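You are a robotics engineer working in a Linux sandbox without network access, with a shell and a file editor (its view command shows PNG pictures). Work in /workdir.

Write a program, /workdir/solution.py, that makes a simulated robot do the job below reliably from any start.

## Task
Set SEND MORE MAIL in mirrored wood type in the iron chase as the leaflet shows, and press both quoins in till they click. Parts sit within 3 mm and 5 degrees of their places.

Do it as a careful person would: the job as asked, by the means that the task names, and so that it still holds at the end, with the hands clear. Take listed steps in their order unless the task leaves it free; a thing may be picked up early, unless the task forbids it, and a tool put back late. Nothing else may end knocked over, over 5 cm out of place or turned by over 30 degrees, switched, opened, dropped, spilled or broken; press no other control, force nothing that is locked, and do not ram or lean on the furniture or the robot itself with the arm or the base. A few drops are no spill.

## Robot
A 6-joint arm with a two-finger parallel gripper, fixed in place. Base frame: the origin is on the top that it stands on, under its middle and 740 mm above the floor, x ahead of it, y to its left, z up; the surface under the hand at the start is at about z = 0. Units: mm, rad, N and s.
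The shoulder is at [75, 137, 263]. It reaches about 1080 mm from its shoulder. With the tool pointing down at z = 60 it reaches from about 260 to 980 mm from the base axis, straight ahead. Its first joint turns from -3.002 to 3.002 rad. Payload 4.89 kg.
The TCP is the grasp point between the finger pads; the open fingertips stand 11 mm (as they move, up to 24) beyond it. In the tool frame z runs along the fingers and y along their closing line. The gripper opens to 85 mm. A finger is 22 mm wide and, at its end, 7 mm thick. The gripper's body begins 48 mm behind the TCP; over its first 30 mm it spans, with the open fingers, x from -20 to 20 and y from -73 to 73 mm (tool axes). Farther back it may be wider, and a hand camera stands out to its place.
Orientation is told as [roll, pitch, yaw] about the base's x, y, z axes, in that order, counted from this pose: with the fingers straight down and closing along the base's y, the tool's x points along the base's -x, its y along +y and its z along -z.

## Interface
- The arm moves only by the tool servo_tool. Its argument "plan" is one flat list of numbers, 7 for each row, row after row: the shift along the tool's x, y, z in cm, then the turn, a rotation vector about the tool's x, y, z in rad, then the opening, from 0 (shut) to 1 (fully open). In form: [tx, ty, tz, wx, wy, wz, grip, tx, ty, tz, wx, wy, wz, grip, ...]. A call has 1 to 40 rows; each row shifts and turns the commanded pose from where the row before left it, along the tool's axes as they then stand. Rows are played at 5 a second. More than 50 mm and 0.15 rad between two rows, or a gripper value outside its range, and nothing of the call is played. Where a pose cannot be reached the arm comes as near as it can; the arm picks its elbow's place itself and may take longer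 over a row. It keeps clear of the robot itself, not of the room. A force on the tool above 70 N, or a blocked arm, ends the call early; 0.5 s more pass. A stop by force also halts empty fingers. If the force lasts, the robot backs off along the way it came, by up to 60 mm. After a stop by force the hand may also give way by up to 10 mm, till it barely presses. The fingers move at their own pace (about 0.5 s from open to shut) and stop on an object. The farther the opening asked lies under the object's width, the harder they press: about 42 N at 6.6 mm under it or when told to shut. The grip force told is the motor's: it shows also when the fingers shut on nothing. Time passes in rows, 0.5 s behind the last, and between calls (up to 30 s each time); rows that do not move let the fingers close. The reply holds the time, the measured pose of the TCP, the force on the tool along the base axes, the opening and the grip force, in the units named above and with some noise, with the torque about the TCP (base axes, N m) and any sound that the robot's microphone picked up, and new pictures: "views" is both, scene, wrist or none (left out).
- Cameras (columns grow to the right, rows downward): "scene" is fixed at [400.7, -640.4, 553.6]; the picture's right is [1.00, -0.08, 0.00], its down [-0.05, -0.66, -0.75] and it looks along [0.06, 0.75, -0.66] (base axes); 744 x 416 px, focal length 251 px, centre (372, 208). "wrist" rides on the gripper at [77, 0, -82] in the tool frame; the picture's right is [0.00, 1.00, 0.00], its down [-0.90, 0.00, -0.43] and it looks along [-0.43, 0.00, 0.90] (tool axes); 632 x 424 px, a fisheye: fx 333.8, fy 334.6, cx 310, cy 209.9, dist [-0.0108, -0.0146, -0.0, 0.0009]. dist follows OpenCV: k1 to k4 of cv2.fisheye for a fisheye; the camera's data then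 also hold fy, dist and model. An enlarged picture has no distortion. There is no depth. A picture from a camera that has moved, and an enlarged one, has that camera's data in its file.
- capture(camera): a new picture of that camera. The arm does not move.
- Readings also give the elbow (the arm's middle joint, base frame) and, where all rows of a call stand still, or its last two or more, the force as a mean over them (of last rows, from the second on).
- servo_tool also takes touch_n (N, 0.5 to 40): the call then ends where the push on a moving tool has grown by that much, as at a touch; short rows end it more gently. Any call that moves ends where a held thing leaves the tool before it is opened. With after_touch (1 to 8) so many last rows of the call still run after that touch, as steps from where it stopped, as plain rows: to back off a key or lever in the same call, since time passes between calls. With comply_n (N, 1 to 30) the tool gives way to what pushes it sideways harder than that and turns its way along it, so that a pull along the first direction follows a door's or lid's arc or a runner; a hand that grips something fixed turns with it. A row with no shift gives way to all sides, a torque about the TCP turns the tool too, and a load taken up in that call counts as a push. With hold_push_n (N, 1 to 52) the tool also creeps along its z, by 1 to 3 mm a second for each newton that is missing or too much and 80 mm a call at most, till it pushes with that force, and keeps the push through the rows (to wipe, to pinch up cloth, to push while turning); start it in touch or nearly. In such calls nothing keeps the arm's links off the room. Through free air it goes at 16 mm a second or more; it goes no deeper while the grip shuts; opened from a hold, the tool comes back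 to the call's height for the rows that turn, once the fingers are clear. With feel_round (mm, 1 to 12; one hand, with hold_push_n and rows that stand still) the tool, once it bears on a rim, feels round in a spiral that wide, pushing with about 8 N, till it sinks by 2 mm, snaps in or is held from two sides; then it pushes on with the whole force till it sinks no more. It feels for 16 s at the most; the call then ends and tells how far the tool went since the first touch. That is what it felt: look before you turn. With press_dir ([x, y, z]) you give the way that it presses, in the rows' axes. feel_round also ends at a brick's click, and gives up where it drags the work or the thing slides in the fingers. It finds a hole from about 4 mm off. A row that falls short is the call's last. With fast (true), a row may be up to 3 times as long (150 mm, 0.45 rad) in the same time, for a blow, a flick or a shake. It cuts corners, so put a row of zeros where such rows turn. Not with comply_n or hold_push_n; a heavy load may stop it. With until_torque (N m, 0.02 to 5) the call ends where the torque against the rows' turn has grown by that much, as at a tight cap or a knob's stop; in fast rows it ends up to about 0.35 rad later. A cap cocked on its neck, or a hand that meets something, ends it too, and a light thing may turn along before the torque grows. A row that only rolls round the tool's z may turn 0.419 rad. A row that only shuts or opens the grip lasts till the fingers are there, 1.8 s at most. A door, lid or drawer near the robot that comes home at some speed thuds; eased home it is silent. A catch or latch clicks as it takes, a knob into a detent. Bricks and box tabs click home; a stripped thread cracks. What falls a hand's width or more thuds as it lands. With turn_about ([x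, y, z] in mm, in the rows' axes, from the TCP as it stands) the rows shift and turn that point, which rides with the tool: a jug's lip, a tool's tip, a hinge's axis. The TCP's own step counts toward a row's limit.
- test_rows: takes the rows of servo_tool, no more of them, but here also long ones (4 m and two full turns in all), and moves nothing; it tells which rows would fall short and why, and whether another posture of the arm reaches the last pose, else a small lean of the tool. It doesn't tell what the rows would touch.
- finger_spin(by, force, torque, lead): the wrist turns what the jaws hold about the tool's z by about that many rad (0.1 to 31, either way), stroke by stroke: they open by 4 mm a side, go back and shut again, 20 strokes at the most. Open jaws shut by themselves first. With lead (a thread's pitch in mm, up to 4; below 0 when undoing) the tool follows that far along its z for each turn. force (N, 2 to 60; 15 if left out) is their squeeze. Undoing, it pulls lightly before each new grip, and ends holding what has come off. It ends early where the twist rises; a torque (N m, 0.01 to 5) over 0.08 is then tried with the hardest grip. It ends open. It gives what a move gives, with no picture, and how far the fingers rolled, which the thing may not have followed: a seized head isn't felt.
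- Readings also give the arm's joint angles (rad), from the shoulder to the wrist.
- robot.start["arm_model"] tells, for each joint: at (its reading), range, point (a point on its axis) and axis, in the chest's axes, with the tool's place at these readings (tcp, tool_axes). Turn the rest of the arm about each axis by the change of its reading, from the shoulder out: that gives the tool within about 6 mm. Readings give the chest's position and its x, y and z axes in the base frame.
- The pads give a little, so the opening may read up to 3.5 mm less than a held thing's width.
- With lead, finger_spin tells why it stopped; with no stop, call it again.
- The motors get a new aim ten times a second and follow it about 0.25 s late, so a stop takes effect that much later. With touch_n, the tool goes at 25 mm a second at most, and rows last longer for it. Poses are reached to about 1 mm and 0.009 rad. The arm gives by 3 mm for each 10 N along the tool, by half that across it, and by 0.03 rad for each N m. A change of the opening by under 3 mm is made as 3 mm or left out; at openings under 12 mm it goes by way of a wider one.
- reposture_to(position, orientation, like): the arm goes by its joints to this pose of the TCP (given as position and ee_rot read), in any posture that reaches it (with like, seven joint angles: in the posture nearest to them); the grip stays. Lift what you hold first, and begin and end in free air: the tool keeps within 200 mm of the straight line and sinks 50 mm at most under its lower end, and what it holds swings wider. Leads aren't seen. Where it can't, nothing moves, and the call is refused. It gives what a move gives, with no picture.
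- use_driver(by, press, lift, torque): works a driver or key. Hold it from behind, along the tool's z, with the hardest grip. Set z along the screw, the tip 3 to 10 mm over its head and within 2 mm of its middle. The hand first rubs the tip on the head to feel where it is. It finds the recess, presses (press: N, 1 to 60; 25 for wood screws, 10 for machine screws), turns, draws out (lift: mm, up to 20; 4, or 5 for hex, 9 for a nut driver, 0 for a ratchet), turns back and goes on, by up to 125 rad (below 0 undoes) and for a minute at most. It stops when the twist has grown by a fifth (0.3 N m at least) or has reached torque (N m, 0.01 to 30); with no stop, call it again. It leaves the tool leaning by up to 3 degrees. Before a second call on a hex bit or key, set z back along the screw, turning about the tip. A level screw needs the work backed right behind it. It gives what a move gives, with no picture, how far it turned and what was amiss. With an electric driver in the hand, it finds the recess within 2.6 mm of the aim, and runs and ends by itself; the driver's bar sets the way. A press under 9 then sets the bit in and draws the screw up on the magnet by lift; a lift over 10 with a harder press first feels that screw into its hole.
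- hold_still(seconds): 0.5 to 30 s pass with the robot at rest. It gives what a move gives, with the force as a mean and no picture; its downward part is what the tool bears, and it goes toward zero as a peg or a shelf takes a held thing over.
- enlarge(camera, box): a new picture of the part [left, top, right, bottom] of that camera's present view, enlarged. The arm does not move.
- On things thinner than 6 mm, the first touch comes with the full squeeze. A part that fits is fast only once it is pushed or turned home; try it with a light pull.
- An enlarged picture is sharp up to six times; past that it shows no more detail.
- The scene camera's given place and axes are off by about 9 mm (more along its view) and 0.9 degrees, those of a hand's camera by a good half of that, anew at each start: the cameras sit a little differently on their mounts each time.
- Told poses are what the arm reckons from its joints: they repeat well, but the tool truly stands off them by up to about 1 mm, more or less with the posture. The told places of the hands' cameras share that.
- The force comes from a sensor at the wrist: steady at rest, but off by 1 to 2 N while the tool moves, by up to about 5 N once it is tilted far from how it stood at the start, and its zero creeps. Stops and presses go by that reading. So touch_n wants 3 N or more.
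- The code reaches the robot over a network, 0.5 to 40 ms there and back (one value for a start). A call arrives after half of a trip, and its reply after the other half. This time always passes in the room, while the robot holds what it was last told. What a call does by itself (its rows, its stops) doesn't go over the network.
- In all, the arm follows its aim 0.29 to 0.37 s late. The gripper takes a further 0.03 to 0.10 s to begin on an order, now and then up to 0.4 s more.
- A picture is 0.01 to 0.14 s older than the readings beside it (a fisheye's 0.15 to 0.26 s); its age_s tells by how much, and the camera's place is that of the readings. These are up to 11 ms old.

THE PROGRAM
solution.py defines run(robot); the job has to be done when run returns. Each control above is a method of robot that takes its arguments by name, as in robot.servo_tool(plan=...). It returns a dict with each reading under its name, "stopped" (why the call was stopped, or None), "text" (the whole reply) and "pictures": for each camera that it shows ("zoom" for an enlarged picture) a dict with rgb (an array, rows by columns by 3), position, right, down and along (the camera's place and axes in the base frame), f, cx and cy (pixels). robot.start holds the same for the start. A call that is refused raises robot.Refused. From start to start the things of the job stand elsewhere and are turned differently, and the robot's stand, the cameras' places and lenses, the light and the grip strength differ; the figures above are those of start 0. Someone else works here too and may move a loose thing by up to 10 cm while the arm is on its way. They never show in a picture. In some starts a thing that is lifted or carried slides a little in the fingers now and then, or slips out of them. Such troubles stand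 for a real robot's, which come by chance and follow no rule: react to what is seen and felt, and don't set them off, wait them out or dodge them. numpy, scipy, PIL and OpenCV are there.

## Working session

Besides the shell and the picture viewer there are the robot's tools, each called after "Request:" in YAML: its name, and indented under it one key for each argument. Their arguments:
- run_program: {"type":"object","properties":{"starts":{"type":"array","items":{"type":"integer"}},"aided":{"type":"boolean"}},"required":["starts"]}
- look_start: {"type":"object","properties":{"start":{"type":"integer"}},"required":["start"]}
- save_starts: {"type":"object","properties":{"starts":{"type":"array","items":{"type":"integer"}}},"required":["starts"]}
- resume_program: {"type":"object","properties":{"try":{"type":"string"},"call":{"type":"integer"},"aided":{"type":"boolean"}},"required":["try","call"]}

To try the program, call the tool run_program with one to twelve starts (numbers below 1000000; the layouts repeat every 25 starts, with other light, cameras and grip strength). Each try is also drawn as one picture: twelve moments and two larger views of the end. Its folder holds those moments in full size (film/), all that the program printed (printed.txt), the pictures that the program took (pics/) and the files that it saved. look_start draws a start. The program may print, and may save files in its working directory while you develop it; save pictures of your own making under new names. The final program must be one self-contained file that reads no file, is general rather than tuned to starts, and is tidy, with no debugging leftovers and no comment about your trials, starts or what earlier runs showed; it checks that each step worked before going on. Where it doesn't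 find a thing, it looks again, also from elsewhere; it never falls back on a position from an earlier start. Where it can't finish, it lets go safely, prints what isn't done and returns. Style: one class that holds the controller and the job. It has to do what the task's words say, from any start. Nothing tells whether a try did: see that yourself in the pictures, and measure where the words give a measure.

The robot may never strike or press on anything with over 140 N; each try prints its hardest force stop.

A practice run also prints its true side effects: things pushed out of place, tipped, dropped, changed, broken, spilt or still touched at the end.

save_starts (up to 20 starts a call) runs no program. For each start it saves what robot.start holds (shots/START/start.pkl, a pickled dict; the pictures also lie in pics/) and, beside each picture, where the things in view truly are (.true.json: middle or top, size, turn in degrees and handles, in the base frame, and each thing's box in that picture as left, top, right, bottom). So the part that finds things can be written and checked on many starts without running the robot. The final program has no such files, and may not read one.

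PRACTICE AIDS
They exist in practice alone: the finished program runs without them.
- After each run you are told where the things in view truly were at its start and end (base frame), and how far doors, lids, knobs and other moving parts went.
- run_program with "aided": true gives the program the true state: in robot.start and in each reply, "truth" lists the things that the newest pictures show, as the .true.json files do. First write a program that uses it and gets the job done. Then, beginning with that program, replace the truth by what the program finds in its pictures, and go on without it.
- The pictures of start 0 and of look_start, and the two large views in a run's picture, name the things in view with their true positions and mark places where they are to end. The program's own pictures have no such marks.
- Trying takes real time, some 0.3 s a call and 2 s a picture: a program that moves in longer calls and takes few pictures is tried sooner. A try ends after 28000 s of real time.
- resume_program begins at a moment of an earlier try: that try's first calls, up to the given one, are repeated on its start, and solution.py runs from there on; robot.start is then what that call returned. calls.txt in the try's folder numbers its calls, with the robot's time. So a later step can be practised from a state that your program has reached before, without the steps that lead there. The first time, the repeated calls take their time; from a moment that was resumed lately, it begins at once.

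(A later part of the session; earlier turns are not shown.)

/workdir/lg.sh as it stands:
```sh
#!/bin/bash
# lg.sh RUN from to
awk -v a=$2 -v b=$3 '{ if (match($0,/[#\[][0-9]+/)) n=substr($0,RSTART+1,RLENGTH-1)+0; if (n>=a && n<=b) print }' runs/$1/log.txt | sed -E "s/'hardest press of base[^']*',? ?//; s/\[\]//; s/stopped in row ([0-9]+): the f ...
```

```bash
cd /workdir && ./lg.sh 041_start36 478 566 175 | grep -v "enlarge$" | tail -62; ./lg.sh 041_start36 600 610 150
```

```text
 #519 t899 rows1 T [-34.4 18.6 53.5] F [0.5, -1.7, 2.5] op 0.0 35.9 
 #520 t900 rows2 [-33.3 18.6 103.1] F [0.0, -0.7, -0.8] op 0.0 37.5 
 #521 t903 rows11 [16.9 -61.7 190.9] F [0.0, -1.2, -0.4] op 0.0 36.6 
[522] check 0 S [-0.3 0.2] 0.8
[522] check 1 E [0.1 0.8] 0.82
[522] check 2 N [-0.4 0.7] 0.83
[522] check 3 D [0. 0.2] 0.82
[522] check 4 reglet [0.1 1. ] 0.87
[522] check 5 M [-0. -0.1] 0.78
[522] check 6 O [-0.4 0.4] 0.87
[522] check 7 R [-0.2 0.4] 0.8
[522] check 8 E [0.2 0.1] 0.76
[522] FILL 9 reglet
[522] grip reglet at [187.9 29.5 4.3] up [0. 1. 0.] yaw 68.1 q 0.80 (array([-55.5, -33.1, -19.9, -27.6]), np.float64(-0.9075712110370513), np.float64(30.0), array([121.5, -211
 #523 t908 rows16 [174.8 -2.7 70.5] F [0.2, -1.8, -0.2] op 30.0 0.1 
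[524] note reglet at [189.9 35.9 4.3] up [0. 1. 0.] yaw 68.0 q 0.97
 #525 t909 rows1 [183. 19.7 48.9] F [0.1, -1.6, -0.3] op 30.0 0.1 
 #526 t911 rows6 T [189.3 35.5 27.5] F [-0.2, -1.2, -0.5] op 30.0 0.1 
 #527 t912 rows1 [189.3 35.5 27.6] F [-0.1, -1.9, -0.5] op 15.9 31.6 
 #528 t913 rows2 [189.3 35.5 27.6] F [-0.2, -1.4, -0.2] op 15.9 31.7 
 #529 t914 rows3 [189. 34.4 63.6] F [0.3, -1.6, -1.0] op 15.9 31.8 
 #530 t919 rows18 [129.2 -183.4 93.2] F [1.0, -0.2, 0.0] op 24.8 0.0 
 #531 t920 rows3 [129.1 -183.5 93.2] F [0.8, -0.1, -0.3] op 7.6 0.0 
[531] INJECT reglet [129.1 -183.5 93.2]
[531] TROUBLE the arm was stopped on its way: the held thing left the tool
 #532 t921 rows3 [129.1 -183.5 93.2] F [0.9, -0.1, -0.2] op 7.6 0.1 
[532] FILL 9 reglet
 #533 t926 rows19 [52.6 -227.4 346. ] F [-0.1, -1.1, -1.3] op 85.2 0.0 
 #534 capture
 #542 t931 rows17 [53. -283.1 139.5] F [0.0, -1.2, -0.4] op 85.2 0.1 
 #544 t934 rows13 [109.8 -176.7 171.6] F [0.6, -0.3, -0.6] op 85.2 0.1 
 #546 t941 rows29 [37.6 -110.1 137.5] F [0.3, -0.5, -0.6] op 85.2 0.0 
[547] STUDY reglet at [94. -194.2 4.3] up [0. 1. 0.] yaw 43.4 q 0.98 -> reglet at [94.1 -194.4 4.3] up [-0. 1. 0.] yaw 43.5 q 0.91 False TRUE thin regl [94.8 -194.9 4.2] yaw 4
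[547] note reglet at [94.1 -194.4 4.3] up [-0. 1. 0.] yaw 43.5 q 0.91
[547] grip reglet at [94.1 -194.4 4.3] up [-0. 1. 0.] yaw 43.5 q 0.91 (array([-49.9, -38. , -2.1, -2.7]), np.float64(-0.907571211037035), np.float64(30.0), array([121.5, -211.
 #548 t950 rows31 [68.8 -217.7 71. ] F [-0.2, -1.7, -0.8] op 30.4 0.1 
[549] note reglet at [94.1 -195. 4.3] up [-0. 1. 0.] yaw 43.1 q 0.98
 #550 t951 rows1 [81.2 -206.8 49.6] F [0.0, -1.8, -1.3] op 30.4 0.1 
 #551 t953 rows6 T [92.8 -196. 27.8] F [-0.3, -1.8, -0.8] op 30.4 0.2 
 #552 t954 rows1 [93.3 -195.6 27.9] F [0.3, -1.8, -0.5] op 15.9 37.3 
 #553 t955 rows2 [93.3 -195.6 27.9] F [-0.2, -1.6, -0.6] op 15.9 37.7 
 #554 t956 rows3 [93.4 -195.6 64.2] F [-0.2, -1.5, -1.3] op 15.9 38.0 
 #555 t960 rows17 [121.3 -210.7 93.6] F [1.2, -0.5, -0.1] op 15.9 38.1 
 #556 t962 rows4 [121.6 -210.7 80.8] F [1.0, -0.3, 0.1] op 24.8 0.0 
 #557 t963 rows3 [121.6 -210.7 80.8] F [1.2, -0.1, 0.5] op 15.9 32.8 
[557] INJECT reglet [121.6 -210.7 80.8]
[557] TROUBLE something was in the way of the reglet
 #558 t965 rows3 [121.6 -210.7 80.8] F [1.3, -0.4, 0.5] op 15.9 33.0 
[558] FILL 9 reglet
 #559 t967 rows9 [-48.5 -218.4 93.4] F [1.3, -0.4, -0.4] op 15.9 33.4 
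 #560 t969 rows6 T [-48.9 -218.4 80.8] F [1.5, -0.3, 0.7] op 15.9 33.6 ['STOP5
[560] TROUBLE something was in the way of the reglet
 #561 t970 rows3 [-48.8 -218.3 80.8] F [1.5, -0.4, 0.1] op 15.9 33.1 
[561] FILL 9 reglet
 #562 t974 rows12 [261.4 -211.1 94.4] F [1.2, -0.6, -0.4] op 15.9 33.6 
 #563 t975 rows6 T [261.5 -211.5 80.9] F [0.8, 0.1, 0.5] op 15.9 33.2 ['STOP5
[563] TROUBLE something was in the way of the reglet
 #564 t976 rows3 [261.5 -211.5 80.9] F [0.9, -0.2, 0.1] op 15.9 32.5 
[564] FILL 9 reglet
 #565 t980 rows10 [57. -148.1 93.8] F [1.3, 0.0, -0.3] op 15.9 33.7 
 #566 t981 rows6 T [56.9 -148. 80.7] F [1.2, -0.7, 1.4] op 15.9 33.1 ['STOP5
[566] TROUBLE something was in the way of the reglet
 #600 t1230 rows3 [-258.8 -218.1 80. ] F [0.9, -0.4, 0.5] op 15.9 33.1 
[600] FILL 9 reglet
[600] TROUBLE there is no room to lay the reglet down
 #601 t1246 rows3 [-258.8 -218.1 80. ] F [0.8, -0.5, 0.6] op 15.9 33.1 
[601] FILL 9 reglet
[601] TROUBLE there is no room to lay the reglet down
 #602 t1262 rows3 [-258.8 -218.1 80. ] F [1.1, -0.2, 0.3] op 15.9 33.6 
[602] TROUBLE there is no room to lay the reglet down
 #603 t1263 rows3 [-258.8 -218.1 80. ] F [0.8, -0.6, 0.2] op 15.9 33.5 
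 #604 t1264 rows6 T [-258.9 -218.2 79.9] F [1.2, -0.8, 0.8] op 15.9 33.5 ['STOP3
 #605 t1265 rows1 [-258.9 -218.2 79.8] F [0.9, -0.1, 0.2] op 26.0 0.1 
 #606 t1266 rows2 [-258.9 -218.3 79.9] F [0.8, -0.2, 0.2] op 26.0 0.1 
 #607 t1268 rows4 [-218.8 -201. 113.5] F [1.2, -0.3, -0.3] op 26.0 0.1 
 #608 t1269 rows3 [-219. -201. 113.6] F [1.4, -0.1, -0.2] op 26.0 0.1 
 #609 t1271 rows8 [-218.8 -200.6 250.3] F [0.7, -0.1, -0.2] op 26.0 0.0 
```

```bash
cd /workdir && for r in 041_start27 041_start30; do echo $r; grep -h "INJECT\|STUDY\|TROUBLE" runs/$r/log.txt | grep -v "left the tool" | sed -E 's/STUDY .* -> /S /; s/  */ /g; s/\[ /[/g; s/size.*//; s/TRUE [a-z ]*/T/' | cut -c1-135; done
```

```text
041_start27
[106] INJECT S [-191.8 -111.5 75. ]
[119] S S at [-254.7 -106. 13.5] up [-1. -0. -0.] yaw -65.1 q 0.73 False T[-255.3 -105.1 13.9] yaw -67 tilt 90 
[164] INJECT E [-189.4 19.1 74.1]
[176] S E at [-235.7 48.3 10. ] up [0. 0. 1.] yaw 86.1 q 0.71 False T[-236.2 48.4 11.9] yaw 86 tilt 0 
[185] INJECT E [-193. 18.9 74.6]
[197] S E at [-238.2 43. 10. ] up [0. 0. 1.] yaw 87.0 q 0.71 False T[-239. 42.7 11.9] yaw 88 tilt 0 
[299] INJECT reglet [-29.8 -98.8 140.8]
[315] S reglet at [-44.8 -99.9 26.1] up [-0. 1. 0.1] yaw 128.9 q 0.93 True T[-46. -99.5 25.9] yaw 129 tilt 90 
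[338] INJECT reglet [-251.1 -160.5 104. ]
[350] S reglet at [-227.6 -196.2 4.3] up [-0. 1. -0.] yaw 45.4 q 0.88 False T[-227.8 -196.3 3.9] yaw -135 tilt 90 
[359] INJECT reglet [-252.3 -139.1 93.5]
[372] S reglet at [-231.7 -237.1 4.3] up [-0. 1. -0.] yaw 65.9 q 0.88 False T[-232.1 -237.3 3.9] yaw -114 tilt 90 
[395] INJECT reglet [-244.4 -148.7 103. ]
[408] S reglet at [-204.1 -201.5 4.3] up [0. 1. 0.] yaw -43.6 q 0.90 False T[-204.5 -201.3 3.9] yaw 136 tilt 90 
[417] INJECT reglet [-215.9 -185.4 94.2]
[429] S reglet at [-213.8 -203.3 4.3] up [-0. 1. 0.] yaw -29.5 q 0.92 False T[-215.1 -203.4 3.9] yaw 151 tilt 90 
[438] INJECT reglet [-219.8 -167.7 94.1]
[449] S reglet at [-289.1 -150.7 4.3] up [0. 1. -0.] yaw 7.6 q 0.91 False T[-290. -151. 3.9] yaw -172 tilt 90 
[458] INJECT reglet [-282.9 -150.2 93.5]
[474] S reglet at [-285.4 -151.7 4.1] up [0. -0.8 0.6] yaw 4.8 q 0.96 True T[-286.5 -151.7 3.9] yaw -175 tilt 90 
[480] TROUBLE the reglet has to be looked at anew
[481] TROUBLE the reglet has to be looked at anew
[493] S reglet at [-273.3 -151.4 4.3] up [0. 1. 0.] yaw 4.7 q 0.90 False T[-273.7 -151.7 3.9] yaw -175 tilt 90 
[529] INJECT reglet [3.5 -43.5 43.5]
[529] TROUBLE the reglet slipped out of the fingers
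[549] S reglet at [4.6 -25.9 10.3] up [0. -1. -0.] yaw -0.5 q 0.92 False T[3.5 -26. 9.9] yaw -0 tilt 90 
[676] INJECT E [-19.4 -216.6 74.6]
[695] S E at [-9.2 -224.9 10. ] up [-0. 0. 1.] yaw -172.9 q 0.77 False T[-10.7 -225.4 11.9] yaw -173 tilt 0 
[913] INJECT side strip [-182. 13.4 66. ]
[930] S side strip at [-154.4 -4.4 7.6] up [-0.2 -0. 1. ] yaw -35.0 q 0.82 True T[-154.9 -4.7 7.9] yaw 145 tilt 0 
[940] INJECT side strip [-210.6 -17.4 51. ]
[940] TROUBLE something was in the way of the side strip
[958] S side strip at [-208.5 -17.2 8. ] up [-0. -0. 1.] yaw 126.4 q 0.83 False T[-208.6 -17.4 7.9] yaw 126 tilt 0 
[1056] INJECT quoin [139.9 -13. 61.7]
[1075] S quoin at [148.8 -23.7 9. ] up [0. -1. -0.] yaw 97.3 q 0.79 False 
041_start30
[92] INJECT S [-18.2 -70.3 74.8]
[106] S S at [-52.4 -84.7 32.4] up [-0. -0. 1.] yaw -59.5 q 0.82 True T[-52. -84.6 34.3] yaw -59 tilt 0 
[174] INJECT N [-6.9 -42.3 75.7]
[188] S N at [-105. -55.8 13.8] up [-0.2 0. 1. ] yaw 180.0 q 0.77 True T[-105. -55.7 15.3] yaw -180 tilt 14 
[233] INJECT D [100.5 -96.6 75.1]
[245] S D at [131.6 -113.2 10. ] up [0. 0. 1.] yaw 70.3 q 0.80 False T[131.9 -114.2 12.3] yaw 69 tilt 0 
[397] INJECT R [-277.7 -116.2 74.9]
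[410] S R at [-340.4 -135.9 10. ] up [-0. 0. 1.] yaw 59.0 q 0.77 False T[-340.5 -135.8 12.3] yaw 59 tilt 0 
[443] INJECT E [-42.5 -43.1 60.5]
[443] TROUBLE the E slipped out of the fingers
[458] S E at [-42.4 -39.5 16. ] up [0. 0. 1.] yaw -0.5 q 0.80 False T[-42.1 -39.4 18.3] yaw 0 tilt 0 
[511] INJECT reglet [197.5 88.5 114.8]
[523] S reglet at [265.3 110.9 4.3] up [-0. 1. -0.] yaw 20.9 q 0.93 False T[265.4 110. 4.3] yaw -159 tilt 90 
[604] INJECT A [10.1 -46.2 75.2]
[621] S A at [-3.6 -43.9 16. ] up [0. -0. 1.] yaw -7.8 q 0.86 False T[-3.2 -44.3 18.3] yaw -8 tilt 0 
[630] INJECT A [11.1 -46.3 75.8]
[646] S A at [-3.3 -44. 16. ] up [0. 0. 1.] yaw -13.6 q 0.87 False T[-3.2 -44.3 18.3] yaw -14 tilt 0 
[650] TROUBLE the A or something beside it was in the way of the fingers
[671] S A at [-32.8 -52.4 16. ] up [0. 0. 1.] yaw -11.2 q 0.85 False T[-32.9 -52.8 18.3] yaw -12 tilt 0 
[737] INJECT L [-97.7 -116. 74.5]
[750] S L at [-100. -121.1 14.6] up [1. -0. 0.3] yaw -125.6 q 0.80 True T[-98.6 -120. 14.3] yaw -129 tilt 70 
[899] S quoin at [-78.4 -161.3 9. ] up [0. 1. -0.] yaw 108.5 q 0.84 False 
[908] INJECT quoin [-75. -152.1 62.3]
[924] S quoin at [-79. -160.3 9. ] up [-0. 1. -0.] yaw 107.4 q 0.83 False 
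[944] S quoin at [-133. -165.4 9. ] up [-0. 1. -0.] yaw 71.0 q 0.85 False 
[968] INJECT quoin [33.8 -79.6 67.5]
[969] TROUBLE the quoin slipped out of the fingers
[996] S quoin at [361.8 52.4 9. ] up [-0. 1. 0.] yaw 65.9 q 0.84 False 
[1018] INJECT quoin [219.5 22.3 63.2]
[1030] S quoin at [207.9 17.7 9. ] up [-0. 1. -0.] yaw 106.9 q 0.85 False 
```

```bash
cd /workdir && ls && wc -l src/* && cat src/50_handle.py
```

```text
build.sh
data
dd.py
ds.py
dv.py
ed.py
fit0.py
he0.npy
lg.sh
lib0.py
lib1.py
main.py
mont.py
off.py
pics
q.py
rs.sh
runs
sd.py
shots
sim.py
solution.py
src
src_ctx3
src_ctx5a
src_ctx6a
src_ctx7a
src_ctx7b
st.py
start0
t1.py
t10.py
t11.py
t12.py
t13.py
t14.py
t15.py
t16.py
t17.py
t18.py
t19.py
t2.py
t20.py
t21.py
t22.py
t23.py
t24.py
t25.py
t25b.py
t26.py
t27.py
t28.py
t29.py
t3.py
t30.py
t31.py
t4.py
t5.py
t6.py
t7.py
t8.py
t9.py
tails
v
    48 src/00_head.py
    32 src/05_kit.py
   150 src/10_math.py
   207 src/20_vision_math.py
   339 src/25_parts.py
   175 src/30_class.py
   412 src/40_survey.py
   303 src/50_handle.py
   343 src/60_set.py
     4 src/99_tail.py
  2013 total

    # ------------------------------------------------------------------ choosing grips

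    def approachable(self, grips):
        """Those of the grips that the open hand can reach and lift from, the best first."""
        kept = []
        for opening in {grip.opening for grip in grips}:
            group = [grip for grip in grips if grip.opening == opening]
            positions, axes = stack([(grip.position, grip.axes) for grip in group])
            fingers = axes[..., 2]
            room = np.min([self.slack(positions + shift, axes, opening, laden=False) - needed for shift, needed in
                           ((0, 0), (-20 * fingers, 0), (-HOVER * fingers, 3), (LIFT * UP, 1))], axis=0)
            effort = np.abs(posture(positions, axes).angles[:, 3] - posture(self.position, self.axes).angles[3])
            kept += [(grip.cost + 0.03 * roll, grip) for grip, spare, roll in zip(group, room, effort) if spare >= 0]
        return [grip for _, grip in sorted(kept, key=lambda entry: entry[0])]

    def setting_grips(self, part):
        """The upright grips by which a part can go straight into the next slot for its kind."""
        slot = min((slot for slot in SLOTS if slot.kind is part.kind), key=lambda slot: slot.number in self.forme)
        way, grips = setting_way(slot.kind), []
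        for alike, sign, spare in product(part.kind.alike, (1, -1), (14, 7)):
            axes = part.axes @ alike
            if axes[2, 2] > 0.9:
                local = tool_axes(sign * np.eye(3)[1 - way.closing])
                offset = way.tips + tip_reach(way.width) * UP
                end = self.in_chase(*(slot.centre + offset + [0, -way.short, 26])), self.chase.axes @ local
                grips.append(Record(position=part.centre + axes @ offset, axes=axes @ local, width=way.width,
                                    opening=max(way.width, 2 * part.kind.half[way.closing]) + spare,
                                    part_axes=axes, cost=1 / spare, end=end, end_pitch=0.0))
        if not grips:
            return []
        ends = stack([grip.end for grip in grips])
        starts = stack([(grip.position, grip.axes) for grip in grips])
        room = np.minimum(self.slack(*ends, way.width + 6, laden=False, but=part),
                          30 + self.slack(ends[0] - 26 * UP, ends[1], 0.0, laden=False))
        for grip, roll in zip(grips, np.abs(posture(*ends).angles - posture(*starts).angles)[:, 3]):
            grip.cost += 0.03 * roll
        return self.approachable([grip for grip, spare in zip(grips, room) if spare > 0])

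    def shifting_grips(self, part, flip):
        """Grips by which a part can be laid down elsewhere, as it lies or a quarter turn nearer to upright."""
        kind, grips = part.kind, []
        level = levelled(part.axes)
        floor, top = np.sort(points_of(part)[:, 2])[[0, -1]]
        pad = np.array([(x, 0, -back) for x in np.linspace(-10, 10, 9) for back in np.arange(1.0, 30, 2.5)])
        pitches = np.radians([45, 55, 62, 38, -38] if flip else [0, 12, 25, 38, 50, 60, -15, -30])
        for closing, sign, pitch in product(range(4 - len(kind.blocks)), (1, -1), pitches):
            width = 2 * kind.half[closing]
            if abs(part.axes[2, closing]) > 0.5 or width > 60:
                continue
            side = unit(np.cross(UP, sign * part.axes[:, closing]))
            axes = tool_axes(side, pitch)
            end_pitch = pitch - flip * np.sign(pitch) * PI / 2 + turn_vector(level @ part.axes.T) @ axes[:, 1]
            up = part.axes.T @ axes @ tool_axes(side, end_pitch)[2]
            if flip and flips_needed(kind, up) >= flips_needed(kind, level[2]):
                continue
            balls = np.concatenate(hand_balls(width))
            length = np.abs(side @ part.axes) @ kind.half
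            heights = floor + TIP_CLEARANCE + PAD_HALF_WIDTH * abs(np.sin(pitch)) + np.array([0, 4, 8])
            if top - floor > 60 or is_askew(part):
                heights = np.r_[heights, part.centre[2] + np.array([-8, -3, 2, 10, 30])]
            for along, tip_height in product(np.linspace(-length, length, 9 if length > 30 else 13), heights):
                tip = np.r_[(part.centre + along * side)[:2], tip_height]
                touching = (tip + pad @ axes.T - part.centre) @ part.axes
                touching = touching[(np.abs(touching) < kind.half).all(axis=1)]
                position = tip - tip_reach(width) * axes[:, 2]
                clearance = ((position + balls[:, :3] @ axes.T - part.centre) @ part.axes @ up - balls[:, 3]).min()
                if len(touching) >= 5 and clearance > (kind.corners @ up).min() + TIP_CLEARANCE - 0.4:
                    cost = (6 / len(touching) + np.linalg.norm(touching.mean(axis=0)) / 50 + 0.6 * (pitch < 0)
                            + 0.8 * max(abs(pitch), abs(end_pitch)))
                    grips += [Record(position=position, axes=axes, width=width, opening=width + spare,
                                     part_axes=part.axes, end_pitch=end_pitch, cost=cost + 3 / spare)
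                              for spare in (14, 8)]
        return self.approachable(grips)

    def next_grips(self, part):
        """The grips that bring a part that lies level nearer to being set."""
        if flips_needed(part.kind, part.axes[2]):
            return self.shifting_grips(part, flip=True)
        return self.setting_grips(part)

    def landing(self, held, grip):
        """A hand pose that lays a held part on a free spot of the table from where it can go on, or None."""
        outline = cv2.convexHull(np.float32(self.spread + [self.chase.centre[:2]]))
        spots = level_grid(self.chase.centre, yaw_of(self.chase.axes), (1000, 700), 35).reshape(-1, 3)
        spots = spots[[cv2.pointPolygonTest(outline, (x, y), True) > 10 for x, y, _ in spots]]
        room = np.min([box_distance(spots, *box) for box in self.obstacles()] + [self.stand_distance(spots)]
                      + [np.linalg.norm(spots - place, axis=1) - 60 for place in self.shunned], axis=0)
        cost = (np.linalg.norm(spots - grip.position, axis=1) / 6 + np.linalg.norm(spots - self.chase.centre, axis=1) / 6
                + np.abs(np.linalg.norm(spots, axis=1) - 640) / 3 - 2 * room.clip(max=110))
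        axes = np.array([tool_axes(heading(yaw), grip.end_pitch) for yaw in np.arange(16) * PI / 8])
        for spot in [spots[k] for k in np.argsort(cost) if room[k] > 35][:25]:
            lying = [resting(held.kind, levelled(tool @ held.axes), spot, self.table) for tool in axes]
            positions = np.array([part.centre for part in lying]) - axes @ held.centre
            spare = np.min([self.slack(positions + shift, axes, grip.width + 14, laden=False) - needed
                            for shift, needed in ((6 * UP, 5), (-HOVER * axes[..., 2], 8), (LIFT * UP, 8))], axis=0)
            angles = posture(positions, axes).angles
            effort = np.abs(angles - posture(grip.position, grip.axes).angles).sum(axis=1) + np.abs(angles[:, 2])
            for k in [k for k in np.argsort(effort) if spare[k] > 0][:5]:
                if self.clearance(outline_of(lying[k])) > 15 and self.next_grips(lying[k]):
                    return positions[k], axes[k]
        return None

    def clearance(self, points, but=None):
        """How near a set of points, or each of several sets, comes to anything on the table."""
        distances = [box_distance(points, *box) for box in self.obstacles(but)] + [self.stand_distance(points)]
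        return np.min(distances, axis=(0, -1))

    def choose_grip(self, part, shift=0.0, to_set=True):
        """The grip to take a part by, were it shifted, with the pose to lay it down in unless it can go
        straight into its slot. None if there is no such grip."""
        upright = not flips_needed(part.kind, levelled(part.axes)[2])
        loose, others = self.loose, [other for other in self.loose if other is not part]
        part = moved(part, shift)
        try:
            self.loose = others + [part]
            for grip in self.setting_grips(part)[:1] if to_set and upright and not is_askew(part) else []:
                return Record(**vars(grip), landing=None)
            for flip in (True, False)[upright:]:
                self.loose = others + [part]
                for grip in self.shifting_grips(part, flip)[:12:4]:
                    self.loose = others
                    landing = self.landing(in_hand(part, grip), grip)
                    if landing is not None:
                        return Record(**vars(grip), landing=landing)
            return None
        finally:
            self.loose = loose

    # ------------------------------------------------------------------ handling parts

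    def pick(self, part, grip):
        """Goes over a part, looks at it again, and lifts it. Returns whether the grip still suited it."""
        self.opening = grip.opening
        self.travel(grip.position - HOVER * grip.axes[:, 2], grip.axes)
        found = self.look_again(part)
        rotation = found.axes @ part.axes.T
        position, axes = found.centre + rotation @ (grip.position - part.centre), rotation @ grip.axes
        unchanged = found.kind is part.kind and np.linalg.norm(turn_vector(rotation)) < 0.3
        if not unchanged or self.slack(position[None], axes[None])[0] < -2:
            return False
        self.move(position - 27 * axes[:, 2], axes)
        if self.move(position, step=5.0, touch_n=5.0):
            self.lose(found, "or something beside it was in the way of the fingers")
        self.set_opening(max(grip.width - 9, 0.0))
        self.rest(2)
        if not -3.5 < self.reading["opening"] - grip.width < 1.5:
            self.set_opening(grip.opening)
            self.lose(found, "was not gripped properly")
        self.forget(found)
        if "strip" in part.kind.name and (self.reading["opening"] < STRIP_GAUGE) != (grip.width < STRIP_GAUGE):
            self.set_opening(grip.opening)          # its sides look alike, but the fingers tell them apart
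            self.note(moved(found, rotation=turn(found.axes[:, part.kind.half.argmax()], PI / 2)))
            return False
        position, axes = self.measured()
        self.held = Record(kind=part.kind, centre=(found.centre - position) @ axes * [1, 0, 1],
                           axes=grip.axes.T @ grip.part_axes, opening=self.reading["opening"], grip=grip)
        self.move(self.position + LIFT * UP, step=15.0)
        self.check_held()
        return True

    def held_part(self):
        """Where the held part is in the room."""
        position, axes = self.measured()
        return Record(kind=self.held.kind, centre=position + axes @ self.held.centre, axes=axes @ self.held.axes)

    def check_held(self):
        if self.held is not None and self.reading["opening"] < self.held.opening - 3:
            part, self.held = self.held_part(), None
            self.lose(part, "slipped out of the fingers")

    def release(self, spare):
        """Opens the fingers by a little. Returns the part, as it was held."""
        self.check_held()
        part, opening = self.held_part(), self.held.opening + spare
        self.held = None
        self.set_opening(opening)
        self.rest(2)
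        return part

    def lay_down(self, position, axes):
        """Lays the held part on the table and draws the hand back."""
        self.travel(position + LIFT * UP, axes)
        self.check_held()
        if self.move(position + 9 * UP, step=5.0, touch_n=4.0):
            self.shunned.append(self.held_part().centre * [1, 1, 0])
            raise RuntimeError(f"something was in the way of the {self.held.kind.name}")
        self.touch(-12 * UP)
        part = self.release(14)
        self.note(resting(part.kind, levelled(part.axes), part.centre, self.table))
        self.move(self.position - HOVER * self.axes[:, 2], step=15.0)

    def fingertip_poses(self, part):
        """The poses in which the shut fingertips can lie on a part's top: where, and at what effort."""
        level = np.argsort(np.abs(part.axes[2]))
        normal = part.axes[:, level[2]] * np.sign(part.axes[2, level[2]])
        top = part.centre + normal * ((points_of(part) - part.centre) @ normal).max()
        reaches = [(k, share * (part.kind.half[k] - 4)) for k in level[:2] for share in (0.5, 1.0)]
        spots = np.array([0 * UP] + [sign * length * part.axes[:, k] for k, length in reaches for sign in (1, -1)])
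        grid = np.array(list(product([posture(top, TOOL_DOWN).angles[0]], (0, 0.25, -0.25, -0.5, 0.5, 0.65, 0.8, 0.95),
                                     (0, 0.3, -0.3, 0.6, -0.6), np.linspace(-PI, PI, 9)[1:-1])))
        towards_chase = posture(top, tool_axes(self.chase.axes[:, 0])).angles[3]
        grid[:, 3] += (towards_chase + PI / 8) % (PI / 4) - PI / 8 if self.floor_at(top) > self.table else 0
        axes, fingers = axes_at(grid), hand_balls(0.0)[0]
        balls = fingers[:, :3] @ axes.transpose(0, 2, 1) - fingers[:, 3:] * UP
        lowest = balls[..., 2] < balls[..., 2].min(axis=1, keepdims=True) + 0.5
        contacts = (balls * lowest[..., None]).sum(axis=1) / lowest.sum(axis=1, keepdims=True)
        effort = np.abs(grid[:, 1:3]) @ [5, 7] + 0.1 * np.abs(grid[:, 3] - posture(self.position, self.axes).angles[3])
        spot, turned = np.indices((len(spots), len(grid))).reshape(2, -1)
        positions, axes = top + spots[spot] - contacts[turned], axes[turned]
        room = np.minimum(*(self.slack(positions + height * UP, axes, 0.0, but=part) for height in (1, LIFT)))
        effort = effort[turned] + 0.1 * np.linalg.norm(spots[spot], axis=1) - 0.2 * room.clip(max=5)
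        return Record(positions=positions[room > 0], axes=axes[room > 0], spots=spots[spot][room > 0],
                      effort=effort[room > 0])

    def dragging_pose(self, part, poses, shift):
        """The best of the fingertip poses for taking a part along by a shift, or None."""
        order = np.argsort(poses.effort + 0.2 * np.linalg.norm(np.cross(poses.spots, unit(shift)), axis=1))[:120]
        for group in np.split(order, [15]):
            if len(group):
                room = np.min([self.slack(poses.positions[group] + offset, poses.axes[group], 0.0, but=part)
                               for offset in (UP + shift / 2, UP + shift, LIFT * UP + shift)], axis=0)
                for best in group[room > 0]:
                    return poses.positions[best], poses.axes[best]
        return None

    def drag(self, pose, shift):
        """Rests the shut fingertips lightly on a part, and slides it along under them."""
        self.opening = 0.0
        self.travel(pose[0] + LIFT * UP, pose[1])
        if self.move(pose[0] + 7 * UP, step=5.0, touch_n=3.0) or self.touch(-12 * UP):
            self.move(self.position - UP)
            self.move(self.position + shift, step=4.0, touch_n=6.0)
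        self.move(self.position + (LIFT + 15) * UP)

    def drag_free(self, part):
        """Slides a part that cannot be gripped where it lies to where it has more room, or is nearer."""
        shifts = np.concatenate([length * heading(yaw_of(self.chase.axes) + np.arange(16) * PI / 8)
                                 for length in (12, 22, 40, 70, 110, 160)])
        outline = outline_of(part)
        outline[:, 2] = outline[:, 2].clip(min=outline[:, 2].min() + 4)
        room = self.clearance(outline + (np.linspace(0, 1, 9)[:, None, None] * shifts)[:, :, None], but=part)
        beyond = (np.abs(np.linalg.norm(part.centre + shifts, axis=1) - 620) - 200).clip(0)
        cost = np.linalg.norm(shifts, axis=1) / 5 + beyond / 6 - room[-1].clip(max=30)
        passable = [shifts[k] for k in np.argsort(cost) if room[1:, k].min() > min(room[0, k] - 0.5, 3)]
        poses = self.fingertip_poses(part)
        options = [(self.dragging_pose(part, poses, shift), shift) for shift in passable]
        options = [option for option in options if option[0] is not None]
        promising = next((option for option in options[:50]
                          if is_askew(part) or self.choose_grip(part, 0.85 * option[1])), None)
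        if promising is None and self.make_way(part):
            return
        if not options:
            self.lose(part, "can be neither gripped nor slid")
        pose, shift = promising or options[self.random.integers(len(options))]
        self.drag(pose, shift)
        self.forget(part)
        self.note(moved(part, shift))
        if is_askew(part):
            self.lose(self.loose[-1], "has to be looked at anew")
        self.look_again(self.loose[-1])

    def move_aside(self, part):
        grip = self.choose_grip(part, to_set=False)
        if grip is None:
            raise RuntimeError(f"the {part.kind.name} lies in the way of a leaflet stand")
        if self.pick(part, grip):
            self.lay_down(*grip.landing)

    def stand_shifts(self, part):
        """The least shifts of the stands, away from the robot or back, that let the arm get at a part."""
        base = posture(part.centre, TOOL_DOWN).angles[0]
        axes = axes_at(np.array(list(product([base], (0, 0.25, 0.45, 0.6, 0.75, 0.9), (-0.25, 0, 0.25), [0]))))
        centres, radii, works = arm_balls(part.centre - 15 * axes[..., 2], axes)
        away = -np.sign(self.local(SHOULDER)[0]) * self.chase.axes[:, 0]
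        wanted, choices, costs = self.wariness + self.random.uniform(20, 35), [], []
        for stand in self.stands:
            shifts = [distance * away for distance in range(-380, 381, 20)
                      if dot(stand.home - stand.centre, away) - 15 < distance
                      < STAND_RANGE - dot(stand.centre - self.chase.centre, away)]
            shifts = [0 * away] + [shift for shift in shifts if self.shoulder_room(moved(stand, shift)) > 10]
            room = np.array([np.minimum((stand_distance(centres - shift, stand) - radii).min(axis=1),
                                        stand_distance(part.centre - shift, stand) - 50) for shift in shifts])
            cost = np.linalg.norm(shifts, axis=1)[:, None] + 20 * (wanted - room).clip(0)
            choices.append(np.array(shifts)[cost.argmin(axis=0)])
            costs.append(cost.min(axis=0))
        best = np.argmin(np.sum(costs, axis=0) + 1e4 * ~works)
        return [shifts[best] for shifts in choices]

    def make_way(self, part):
        """Takes a step towards having the stands out of the arm's way to a part. Returns whether they were in it."""
        moves = [(stand, shift) for stand, shift in zip(self.stands, self.stand_shifts(part)) if shift.any()]
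        for stand, shift in moves:
            places = [moved(stand, share * shift) for share in (0.3, 0.6, 1.0)]
            self.shunned += [places[-1].centre + stand.axes @ [x, y, 0] for x in range(-210, 211, 70) for y in (30, 150)]
            for other in self.loose:
                gaps = [stand_distance(outline_of(other), place).min() for place in [stand] + places]
                if other is not part and min(gaps) < min(12, gaps[0] - 2):
                    self.move_aside(other)
                    return True
        for stand, shift in moves:
            self.slide_stand(stand, shift)
        return bool(moves)
```

```bash
cd /workdir && cat src/60_set.py
```

```text
    # ------------------------------------------------------------------ setting parts in the chase

    def hold_at(self, x, y, bottom):
        """Where the hand has to be for the held part to be above a place in the chase."""
        return self.in_chase(x, y, bottom + self.held.kind.half[2]) - self.axes @ self.held.centre

    def carry_to(self, x, y, axes):
        """Carries the held part to above a place in the chase, round what is set rather than over it."""
        place = self.in_chase(x, y, TYPE_TOP + 12 + self.held.kind.half[2]) - axes @ self.held.centre
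        start = self.local(self.held_part().centre)
        if self.forme and start[1] > y + 30 and abs(start[0]) > OUTER[0]:
            beside = np.sign(start[0]) * (INNER[0] + self.held.kind.radius)
            self.travel_to_any([(place + (beside - x) * self.chase.axes[:, 0], axes)])
            self.check_held()
        self.travel(place, axes)
        self.check_held()

    def push(self, x, start, end, tips, astride=False):
        """Pushes towards the chase's head with the shut fingers' back, or with the sides of the spread ones.

        Fingers that come down on the part itself draw it along by its top instead.
        Returns where the leading face met resistance, or None.
        """
        along, choices = self.chase.axes[:, 1], []
        self.opening, lead = (60.0, PAD_HALF_WIDTH) if astride else (0.0, FINGERTIP)
        position = self.in_chase(x, start - lead, tips + tip_reach(self.opening))
        above = position + (TYPE_TOP + 8 - tips) * UP
        for sign in (1, -1):
            axes = tool_axes(sign * self.chase.axes[:, int(astride)])
            places = np.array([position, above, position + 30 * UP + (end - start) * along])
            room = self.slack(places, np.tile(axes, (3, 1, 1))).clip(max=[0, 4, 4]).sum()
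            roll = abs(posture(position, axes).angles[3] - posture(self.position, self.axes).angles[3])
            choices.append((room - 0.3 * roll, axes))
        self.travel(above, max(choices, key=lambda choice: choice[0])[1])
        met = None
        if self.move(position, step=4.0, touch_n=4.0):
            self.move(self.position - UP)
            self.move(self.position + 12 * along, step=4.0, touch_n=6.0)
        else:
            if self.move(self.position + (end - start) * along, step=2.0, touch_n=4.0):
                met = start + dot(self.measured()[0] - position, along)
            self.move(self.position - 3 * along)
        self.move(np.r_[self.position[:2], above[2]])
        return met

    def push_up(self, slot):
        """Pushes a part towards the chase's head. Returns how far short of its slot it was felt to stop, or None."""
        kind = slot.kind
        x, y, _ = self.local(self.forme[slot.number].centre)
        bump = (FINGER - FINGERTIP) * bool(kind.face)       # type stands high enough to meet the finger's thick part
        start = max(y - kind.half[1] - bump - 3.5, 2 * FINGERTIP + 2 - INNER[1])
        home = slot.centre[1] - kind.half[1] - bump
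        if kind.name == "reglet":
            met = self.push(x, start, home + 7, BED + 2, astride=True)
        else:
            limit = INNER[0] - PAD_HALF_WIDTH - 2.5
            met = self.push(np.clip(x + setting_way(kind).tips[0], -limit, limit), start, home + 7, RIM - 4.7)
        return None if met is None else home - met

    def nudge(self, slot, x, y=0.0):
        """Slides a part in the chase with the fingertips on its top."""
        part, shift = self.forme[slot.number], self.chase.axes @ [x, y, 0]
        pose = self.dragging_pose(part, self.fingertip_poses(part), shift)
        if pose is not None:
            self.drag(pose, shift)

    def set_in_line(self, slot, axes):
        """Lowers the held part at the foot of the chase, and stands it short of its slot against its neighbour."""
        x, y = slot.centre[0] - 6, slot.centre[1] - setting_way(slot.kind).short
        self.carry_to(x, min(y, -43.0), axes)
        self.move(self.position - (TYPE_TOP + 7 - BED) * UP, step=5.0, touch_n=3.0) or self.touch(-8 * UP)
        self.check_held()
        if self.local(self.held_part().centre)[2] > slot.centre[2] + 8:
            raise RuntimeError(f"the {slot.kind.name} does not go down to the bed")
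        self.move(self.position + 1.5 * UP)
        short = y - self.local(self.held_part().centre)[1]
        if short > 1 and self.move(self.position + short * self.chase.axes[:, 1], step=5.0, touch_n=5.0):
            self.check_held()
            raise RuntimeError(f"something is in the way of the {slot.kind.name}")
        self.touch(14 * self.chase.axes[:, 0])
        return self.release(5)

    def set_in_gap(self, slot, axes):
        """Lowers the held part into its gap as far as the fingers can go, feeling for the way, and lets it down."""
        way, name = setting_way(slot.kind), slot.kind.name
        x, y = slot.centre[0], slot.centre[1] - way.short
        tips = way.tips[2] + slot.kind.half[2]
        depth = max(RIM + 1.5 - tips, BED + 4)
        self.carry_to(x, y, axes)
        for aside in (0, -1, 1, -2, 2, -3, 3):
            place = (x, y + aside) if name == "quoin" else (x + aside, y)
            self.move(self.hold_at(*place, TYPE_TOP + 8))
            self.move(self.hold_at(*place, TYPE_TOP + 2 if name == "side strip" else RIM + 4))
            self.move(self.hold_at(*place, depth), step=2.0, touch_n=3.0)
            self.check_held()
            if self.local(self.held_part().centre)[2] - slot.kind.half[2] < depth + 5:
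                return self.release(4)
            self.move(self.position + 8 * UP)
        raise RuntimeError(f"the {name} does not go into its gap")

    def in_slot(self, slot):
        return Record(kind=slot.kind, centre=self.in_chase(*slot.centre), axes=self.chase.axes)

    def offset(self, part, slot):
        """How far a part is off its slot, along and across the lines."""
        return (self.local(part.centre) - slot.centre)[:2]

    def is_boxed_in(self, slot):
        """Whether other parts are set between a slot and the chase's foot, or it lies at the foot itself."""
        return slot.kind.name == "quoin" or any(
            SLOTS[number].centre[1] < slot.centre[1] - slot.kind.half[1]
            and abs(SLOTS[number].centre[0] - slot.centre[0]) < SLOTS[number].kind.half[0] + slot.kind.half[0] - 1
            for number in self.forme)

    def misplacement(self, part, slot):
        """How badly a part sits: aside, short of its slot, or askew, as far as there is room for that."""
        x, y = self.offset(part, slot)
        askew = abs(yaw_of(self.chase.axes.T @ part.axes)) / 0.03
        return abs(x) if self.is_boxed_in(slot) else max(abs(x), -y - 0.5, askew)

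    def inspect(self, slot):
        """Looks at a slot from above. Returns the part that is there, or None."""
        expected = self.in_slot(slot)
        distance = 120 + 1.2 * slot.kind.radius
        near = expected.centre + (distance - 82) * UP - 55 * self.axes[:, 0], self.axes
        suits = self.axes[2, 2] < -0.99 and self.slack(*stack([near]))[0] > 5
        if not self.travel_to_any([near] if suits else self.vantages(expected.centre, distance + 30)):
            raise RuntimeError("there is no place to look into the chase from")
        view = self.zoom(points_of(expected), 20)
        canvas = self.forme_canvas(view, expected.centre + 8 * UP, 2 * slot.kind.radius + 60)
        found = refine_lying(canvas, expected, reach=3.2, tops_only=True)
        self.on_inspect(view, canvas, expected, found)
        return found if is_there(found) else None

    def forme_canvas(self, view, centre, size):
        """A canvas of the forme, in which wood that lies low is shaded and tinged by the type round it."""
        canvas = make_canvas(view, centre, size, FINE_STEP, self.chase.axes @ spin(0.3))
        canvas.matches["pale"] = np.maximum(canvas.matches["pale"], canvas.matches["wood"].clip(max=0.6))
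        canvas.matches["red"] = np.maximum(canvas.matches["red"], canvas.matches["dark"].clip(max=0.0))
        return canvas

    def on_inspect(self, *arguments):
        pass

    def settle(self, slot, short=None):
        """Makes sure that a part sits in its slot, and nudges it there. One that stays far off counts as astray."""
        for tolerance in (1.6, 2.0, 2.5, FAR_OFF):
            part = self.inspect(slot)
            if part is None:
                break
            self.forme[slot.number] = part
            if max(self.misplacement(part, slot), short or 0.0) < tolerance:
                return
            x = self.offset(part, slot)[0]
            if abs(x) >= tolerance:
                self.nudge(slot, -x - np.sign(x) * (slot.kind.name != "quoin"))
            if not self.is_boxed_in(slot):
                short = self.push_up(slot)
        self.lose(self.forme.pop(slot.number), "does not sit in its slot")

    def settle_by_touch(self, slot):
        """Like settle(), for the foot strip, which is hard to see on the dark bed."""
        self.forme[slot.number] = self.in_slot(slot)
        for _ in range(5):
            short = self.push_up(slot)
            if short is not None and abs(short) < 2.6:
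                return
        self.lose(self.forme.pop(slot.number), "does not lie against the type")

    def set_part(self, slot):
        """Sets the held part in its slot."""
        name, axes, clicks = slot.kind.name, self.held.grip.end[1], self.clicks
        part = self.set_in_gap(slot, axes) if name == "quoin" or "strip" in name else self.set_in_line(slot, axes)
        self.forme[slot.number] = resting(part.kind, levelled(part.axes), part.centre, self.table + BED)
        self.move(np.r_[self.position[:2], self.table + TYPE_TOP + 12 + tip_reach(0)], step=10.0)
        if name == "foot strip":
            self.settle_by_touch(slot)
        else:
            self.settle(slot, None if name == "quoin" else self.push_up(slot))
        if name == "quoin" and self.clicks > clicks:
            self.locked.add(slot.number)

    def doubtful_slots(self):
        """Looks over all that is set. Returns the slots whose parts seem to be out of place."""
        if not self.travel_to_any(self.vantages(self.in_chase(0, 0, RIM), 270)):
            raise RuntimeError("there is no place to look at the forme from")
        view = self.zoom(self.in_chase(0, 0, RIM) + corners(np.r_[INNER, 5]) @ self.chase.axes.T, 12)
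        canvas, doubtful = self.forme_canvas(view, self.in_chase(0, 0, RIM), 270), []
        for slot in [SLOTS[number] for number in sorted(self.forme) if SLOTS[number].kind.name != "foot strip"]:
            found = refine_lying(canvas, self.in_slot(slot), tops_only=True)
            self.on_check(view, slot, found)
            x, y = self.offset(found, slot)
            if not is_there(found) or abs(x) > 2.4 or y < -FAR_OFF and not self.is_boxed_in(slot):
                doubtful.append(slot)
        return doubtful

    def tidy_forme(self):
        for slot in self.doubtful_slots():
            self.settle(slot)

    def confirm_forme(self):
        """Looks at the locked forme, and touches it no more."""
        for slot in self.doubtful_slots():
            part = self.inspect(slot)
            if part is None or self.misplacement(part, slot) > 3.0:
                raise RuntimeError(f"the {slot.kind.name} seems to be out of place in the locked forme")

    def on_check(self, *arguments):
        pass

    def press_quoin(self, slot):
        """Presses a quoin straight down, harder and harder, till it clicks. One that does not is set anew."""
        quoin = self.forme[slot.number]
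        pose = self.dragging_pose(quoin, self.fingertip_poses(quoin), np.zeros(3))
        if pose is None:
            raise RuntimeError("a quoin cannot be reached")
        self.opening = 0.0
        self.travel(pose[0] + LIFT * UP, pose[1])
        self.move(pose[0] + 9 * UP)
        self.rest(2)
        clicks, zero, depth = self.clicks, np.array(self.reading["ft_force"]), 0.0
        self.touch(-11 * UP)
        while self.clicks == clicks and self.reading["ft_force"][2] - zero[2] < PRESS_FORCE and depth < 40:
            self.move(self.position + 0.15 * (self.reading["ft_force"] - zero) * [1, 1, 0] - 1.8 * UP)
            depth += 1.8
        self.move(self.position + (depth + LIFT) * UP, step=10.0)
        if self.clicks == clicks:
            self.lose(self.forme.pop(slot.number), "did not click")
        self.locked.add(slot.number)

    # ------------------------------------------------------------------ the job

    def advance(self, slot):
        """Takes the next step towards filling a slot."""
        parts = [part for part in self.loose if part.kind is slot.kind]
        if self.held is not None:
            landing = self.landing(self.held, self.held.grip)
            if landing is None:
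                raise RuntimeError(f"there is no room to lay the {slot.kind.name} down")
            self.lay_down(*landing)
        elif self.lost is not None:
            lost, self.lost = self.lost, None
            if self.is_missing(lost.kind) and not (lost.kind is slot.kind and self.fell_into_place(lost, slot)):
                self.look_for(lost.kind, lost.centre)
        elif not parts:
            self.check_surplus()
            if self.is_missing(slot.kind):
                self.look_for(slot.kind, self.chase.centre)
        else:
            grip = self.choose_grip(parts[-1])
            if grip is None:
                self.drag_free(parts[-1])
            elif self.pick(parts[-1], grip):
                self.set_part(slot) if grip.landing is None else self.lay_down(*grip.landing)

    def fell_into_place(self, part, slot):
        """Whether a part that went astray near its slot turns out to sit in it."""
        if np.abs(self.offset(part, slot)).max() > 20:
            return False
        found = self.inspect(slot)
        if found is None or found.quality < 0.6 or self.misplacement(found, slot) > FAR_OFF:
            return False
        self.forme[slot.number] = found
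        self.settle_by_touch(slot) if slot.kind.name == "foot strip" else self.settle(slot)
        return True

    def get_clear(self):
        """Lifts the hand out of whatever it is among, and takes note if it has lost its part."""
        self.rest(3)
        try:
            self.check_held()
        except RuntimeError:
            pass
        for _ in range(4):
            if self.slack(self.position[None], self.axes[None])[0] > 8 or self.position[2] > self.table + 130:
                break
            self.move(self.position + 20 * (UP if self.held else unit(UP - self.axes[:, 2])), step=10.0)

    def persist(self, step, *arguments, times=3):
        """Does a step, and begins it anew after a mishap."""
        for attempt in range(1, times + 1):
            try:
                return step(*arguments)
            except (RuntimeError, self.robot.Refused) as trouble:
                self.on_trouble(trouble)
                self.get_clear()
                if attempt == times:
                    raise

    def on_trouble(self, trouble):
        pass

    def fill(self, slot):
        """Fetches a part for a slot, turns it upright if need be, and sets it."""
        for _ in range(8):
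            if slot.number in self.forme:
                return
            self.advance(slot)
        if slot.number not in self.forme:
            raise RuntimeError(f"the {slot.kind.name} could not be set")

    def compose(self):
        """Sets what is not yet set in the leaflet's order, checks it, and presses the quoins home."""
        for slot in SLOTS:
            if slot.number not in self.forme:
                self.persist(self.fill, slot, times=8)
                if slot.number in LINE_ENDS:
                    self.nudge(slot, 3.5)
                    self.tidy_forme()
        if not self.locked:
            self.tidy_forme()
        for slot in SLOTS:
            if slot.kind.name == "quoin" and slot.number not in self.locked:
                self.press_quoin(slot)

    def let_go(self):
        """Lowers a part that is still held onto whatever lies under it, and leaves it there."""
        if self.held is not None:
            self.move(self.position - (points_of(self.held_part())[:, 2].min() - self.table + 2) * UP,
                      step=4.0, touch_n=3.0)
            self.release(10)
            self.move(self.position - HOVER * self.axes[:, 2], step=15.0)

    def withdraw(self):
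        """Lifts the hand clear of everything."""
        self.get_clear()
        self.travel_to_any([(np.r_[self.position[:2], max(self.position[2], height)], self.axes)
                            for height in (250, 180, 120)])

    def work(self):
        """Does the job, or as much of it as it can."""
        for steps in ((self.survey, self.compose, self.confirm_forme), (self.let_go,), (self.put_stands_back,), (self.withdraw,)):
            try:
                for step in steps:
                    self.persist(step)
            except (RuntimeError, self.robot.Refused) as trouble:
                print(f"Not done: {trouble}.")
        unset = [slot.kind.name for slot in SLOTS if slot.number not in self.forme]
        if unset or len(self.locked) < 2:
            print(f"Not set: {', '.join(unset) or 'nothing'}. Quoins pressed home: {len(self.locked)} of 2.")
        else:
            print("The forme is set, and both quoins have clicked home.")
```

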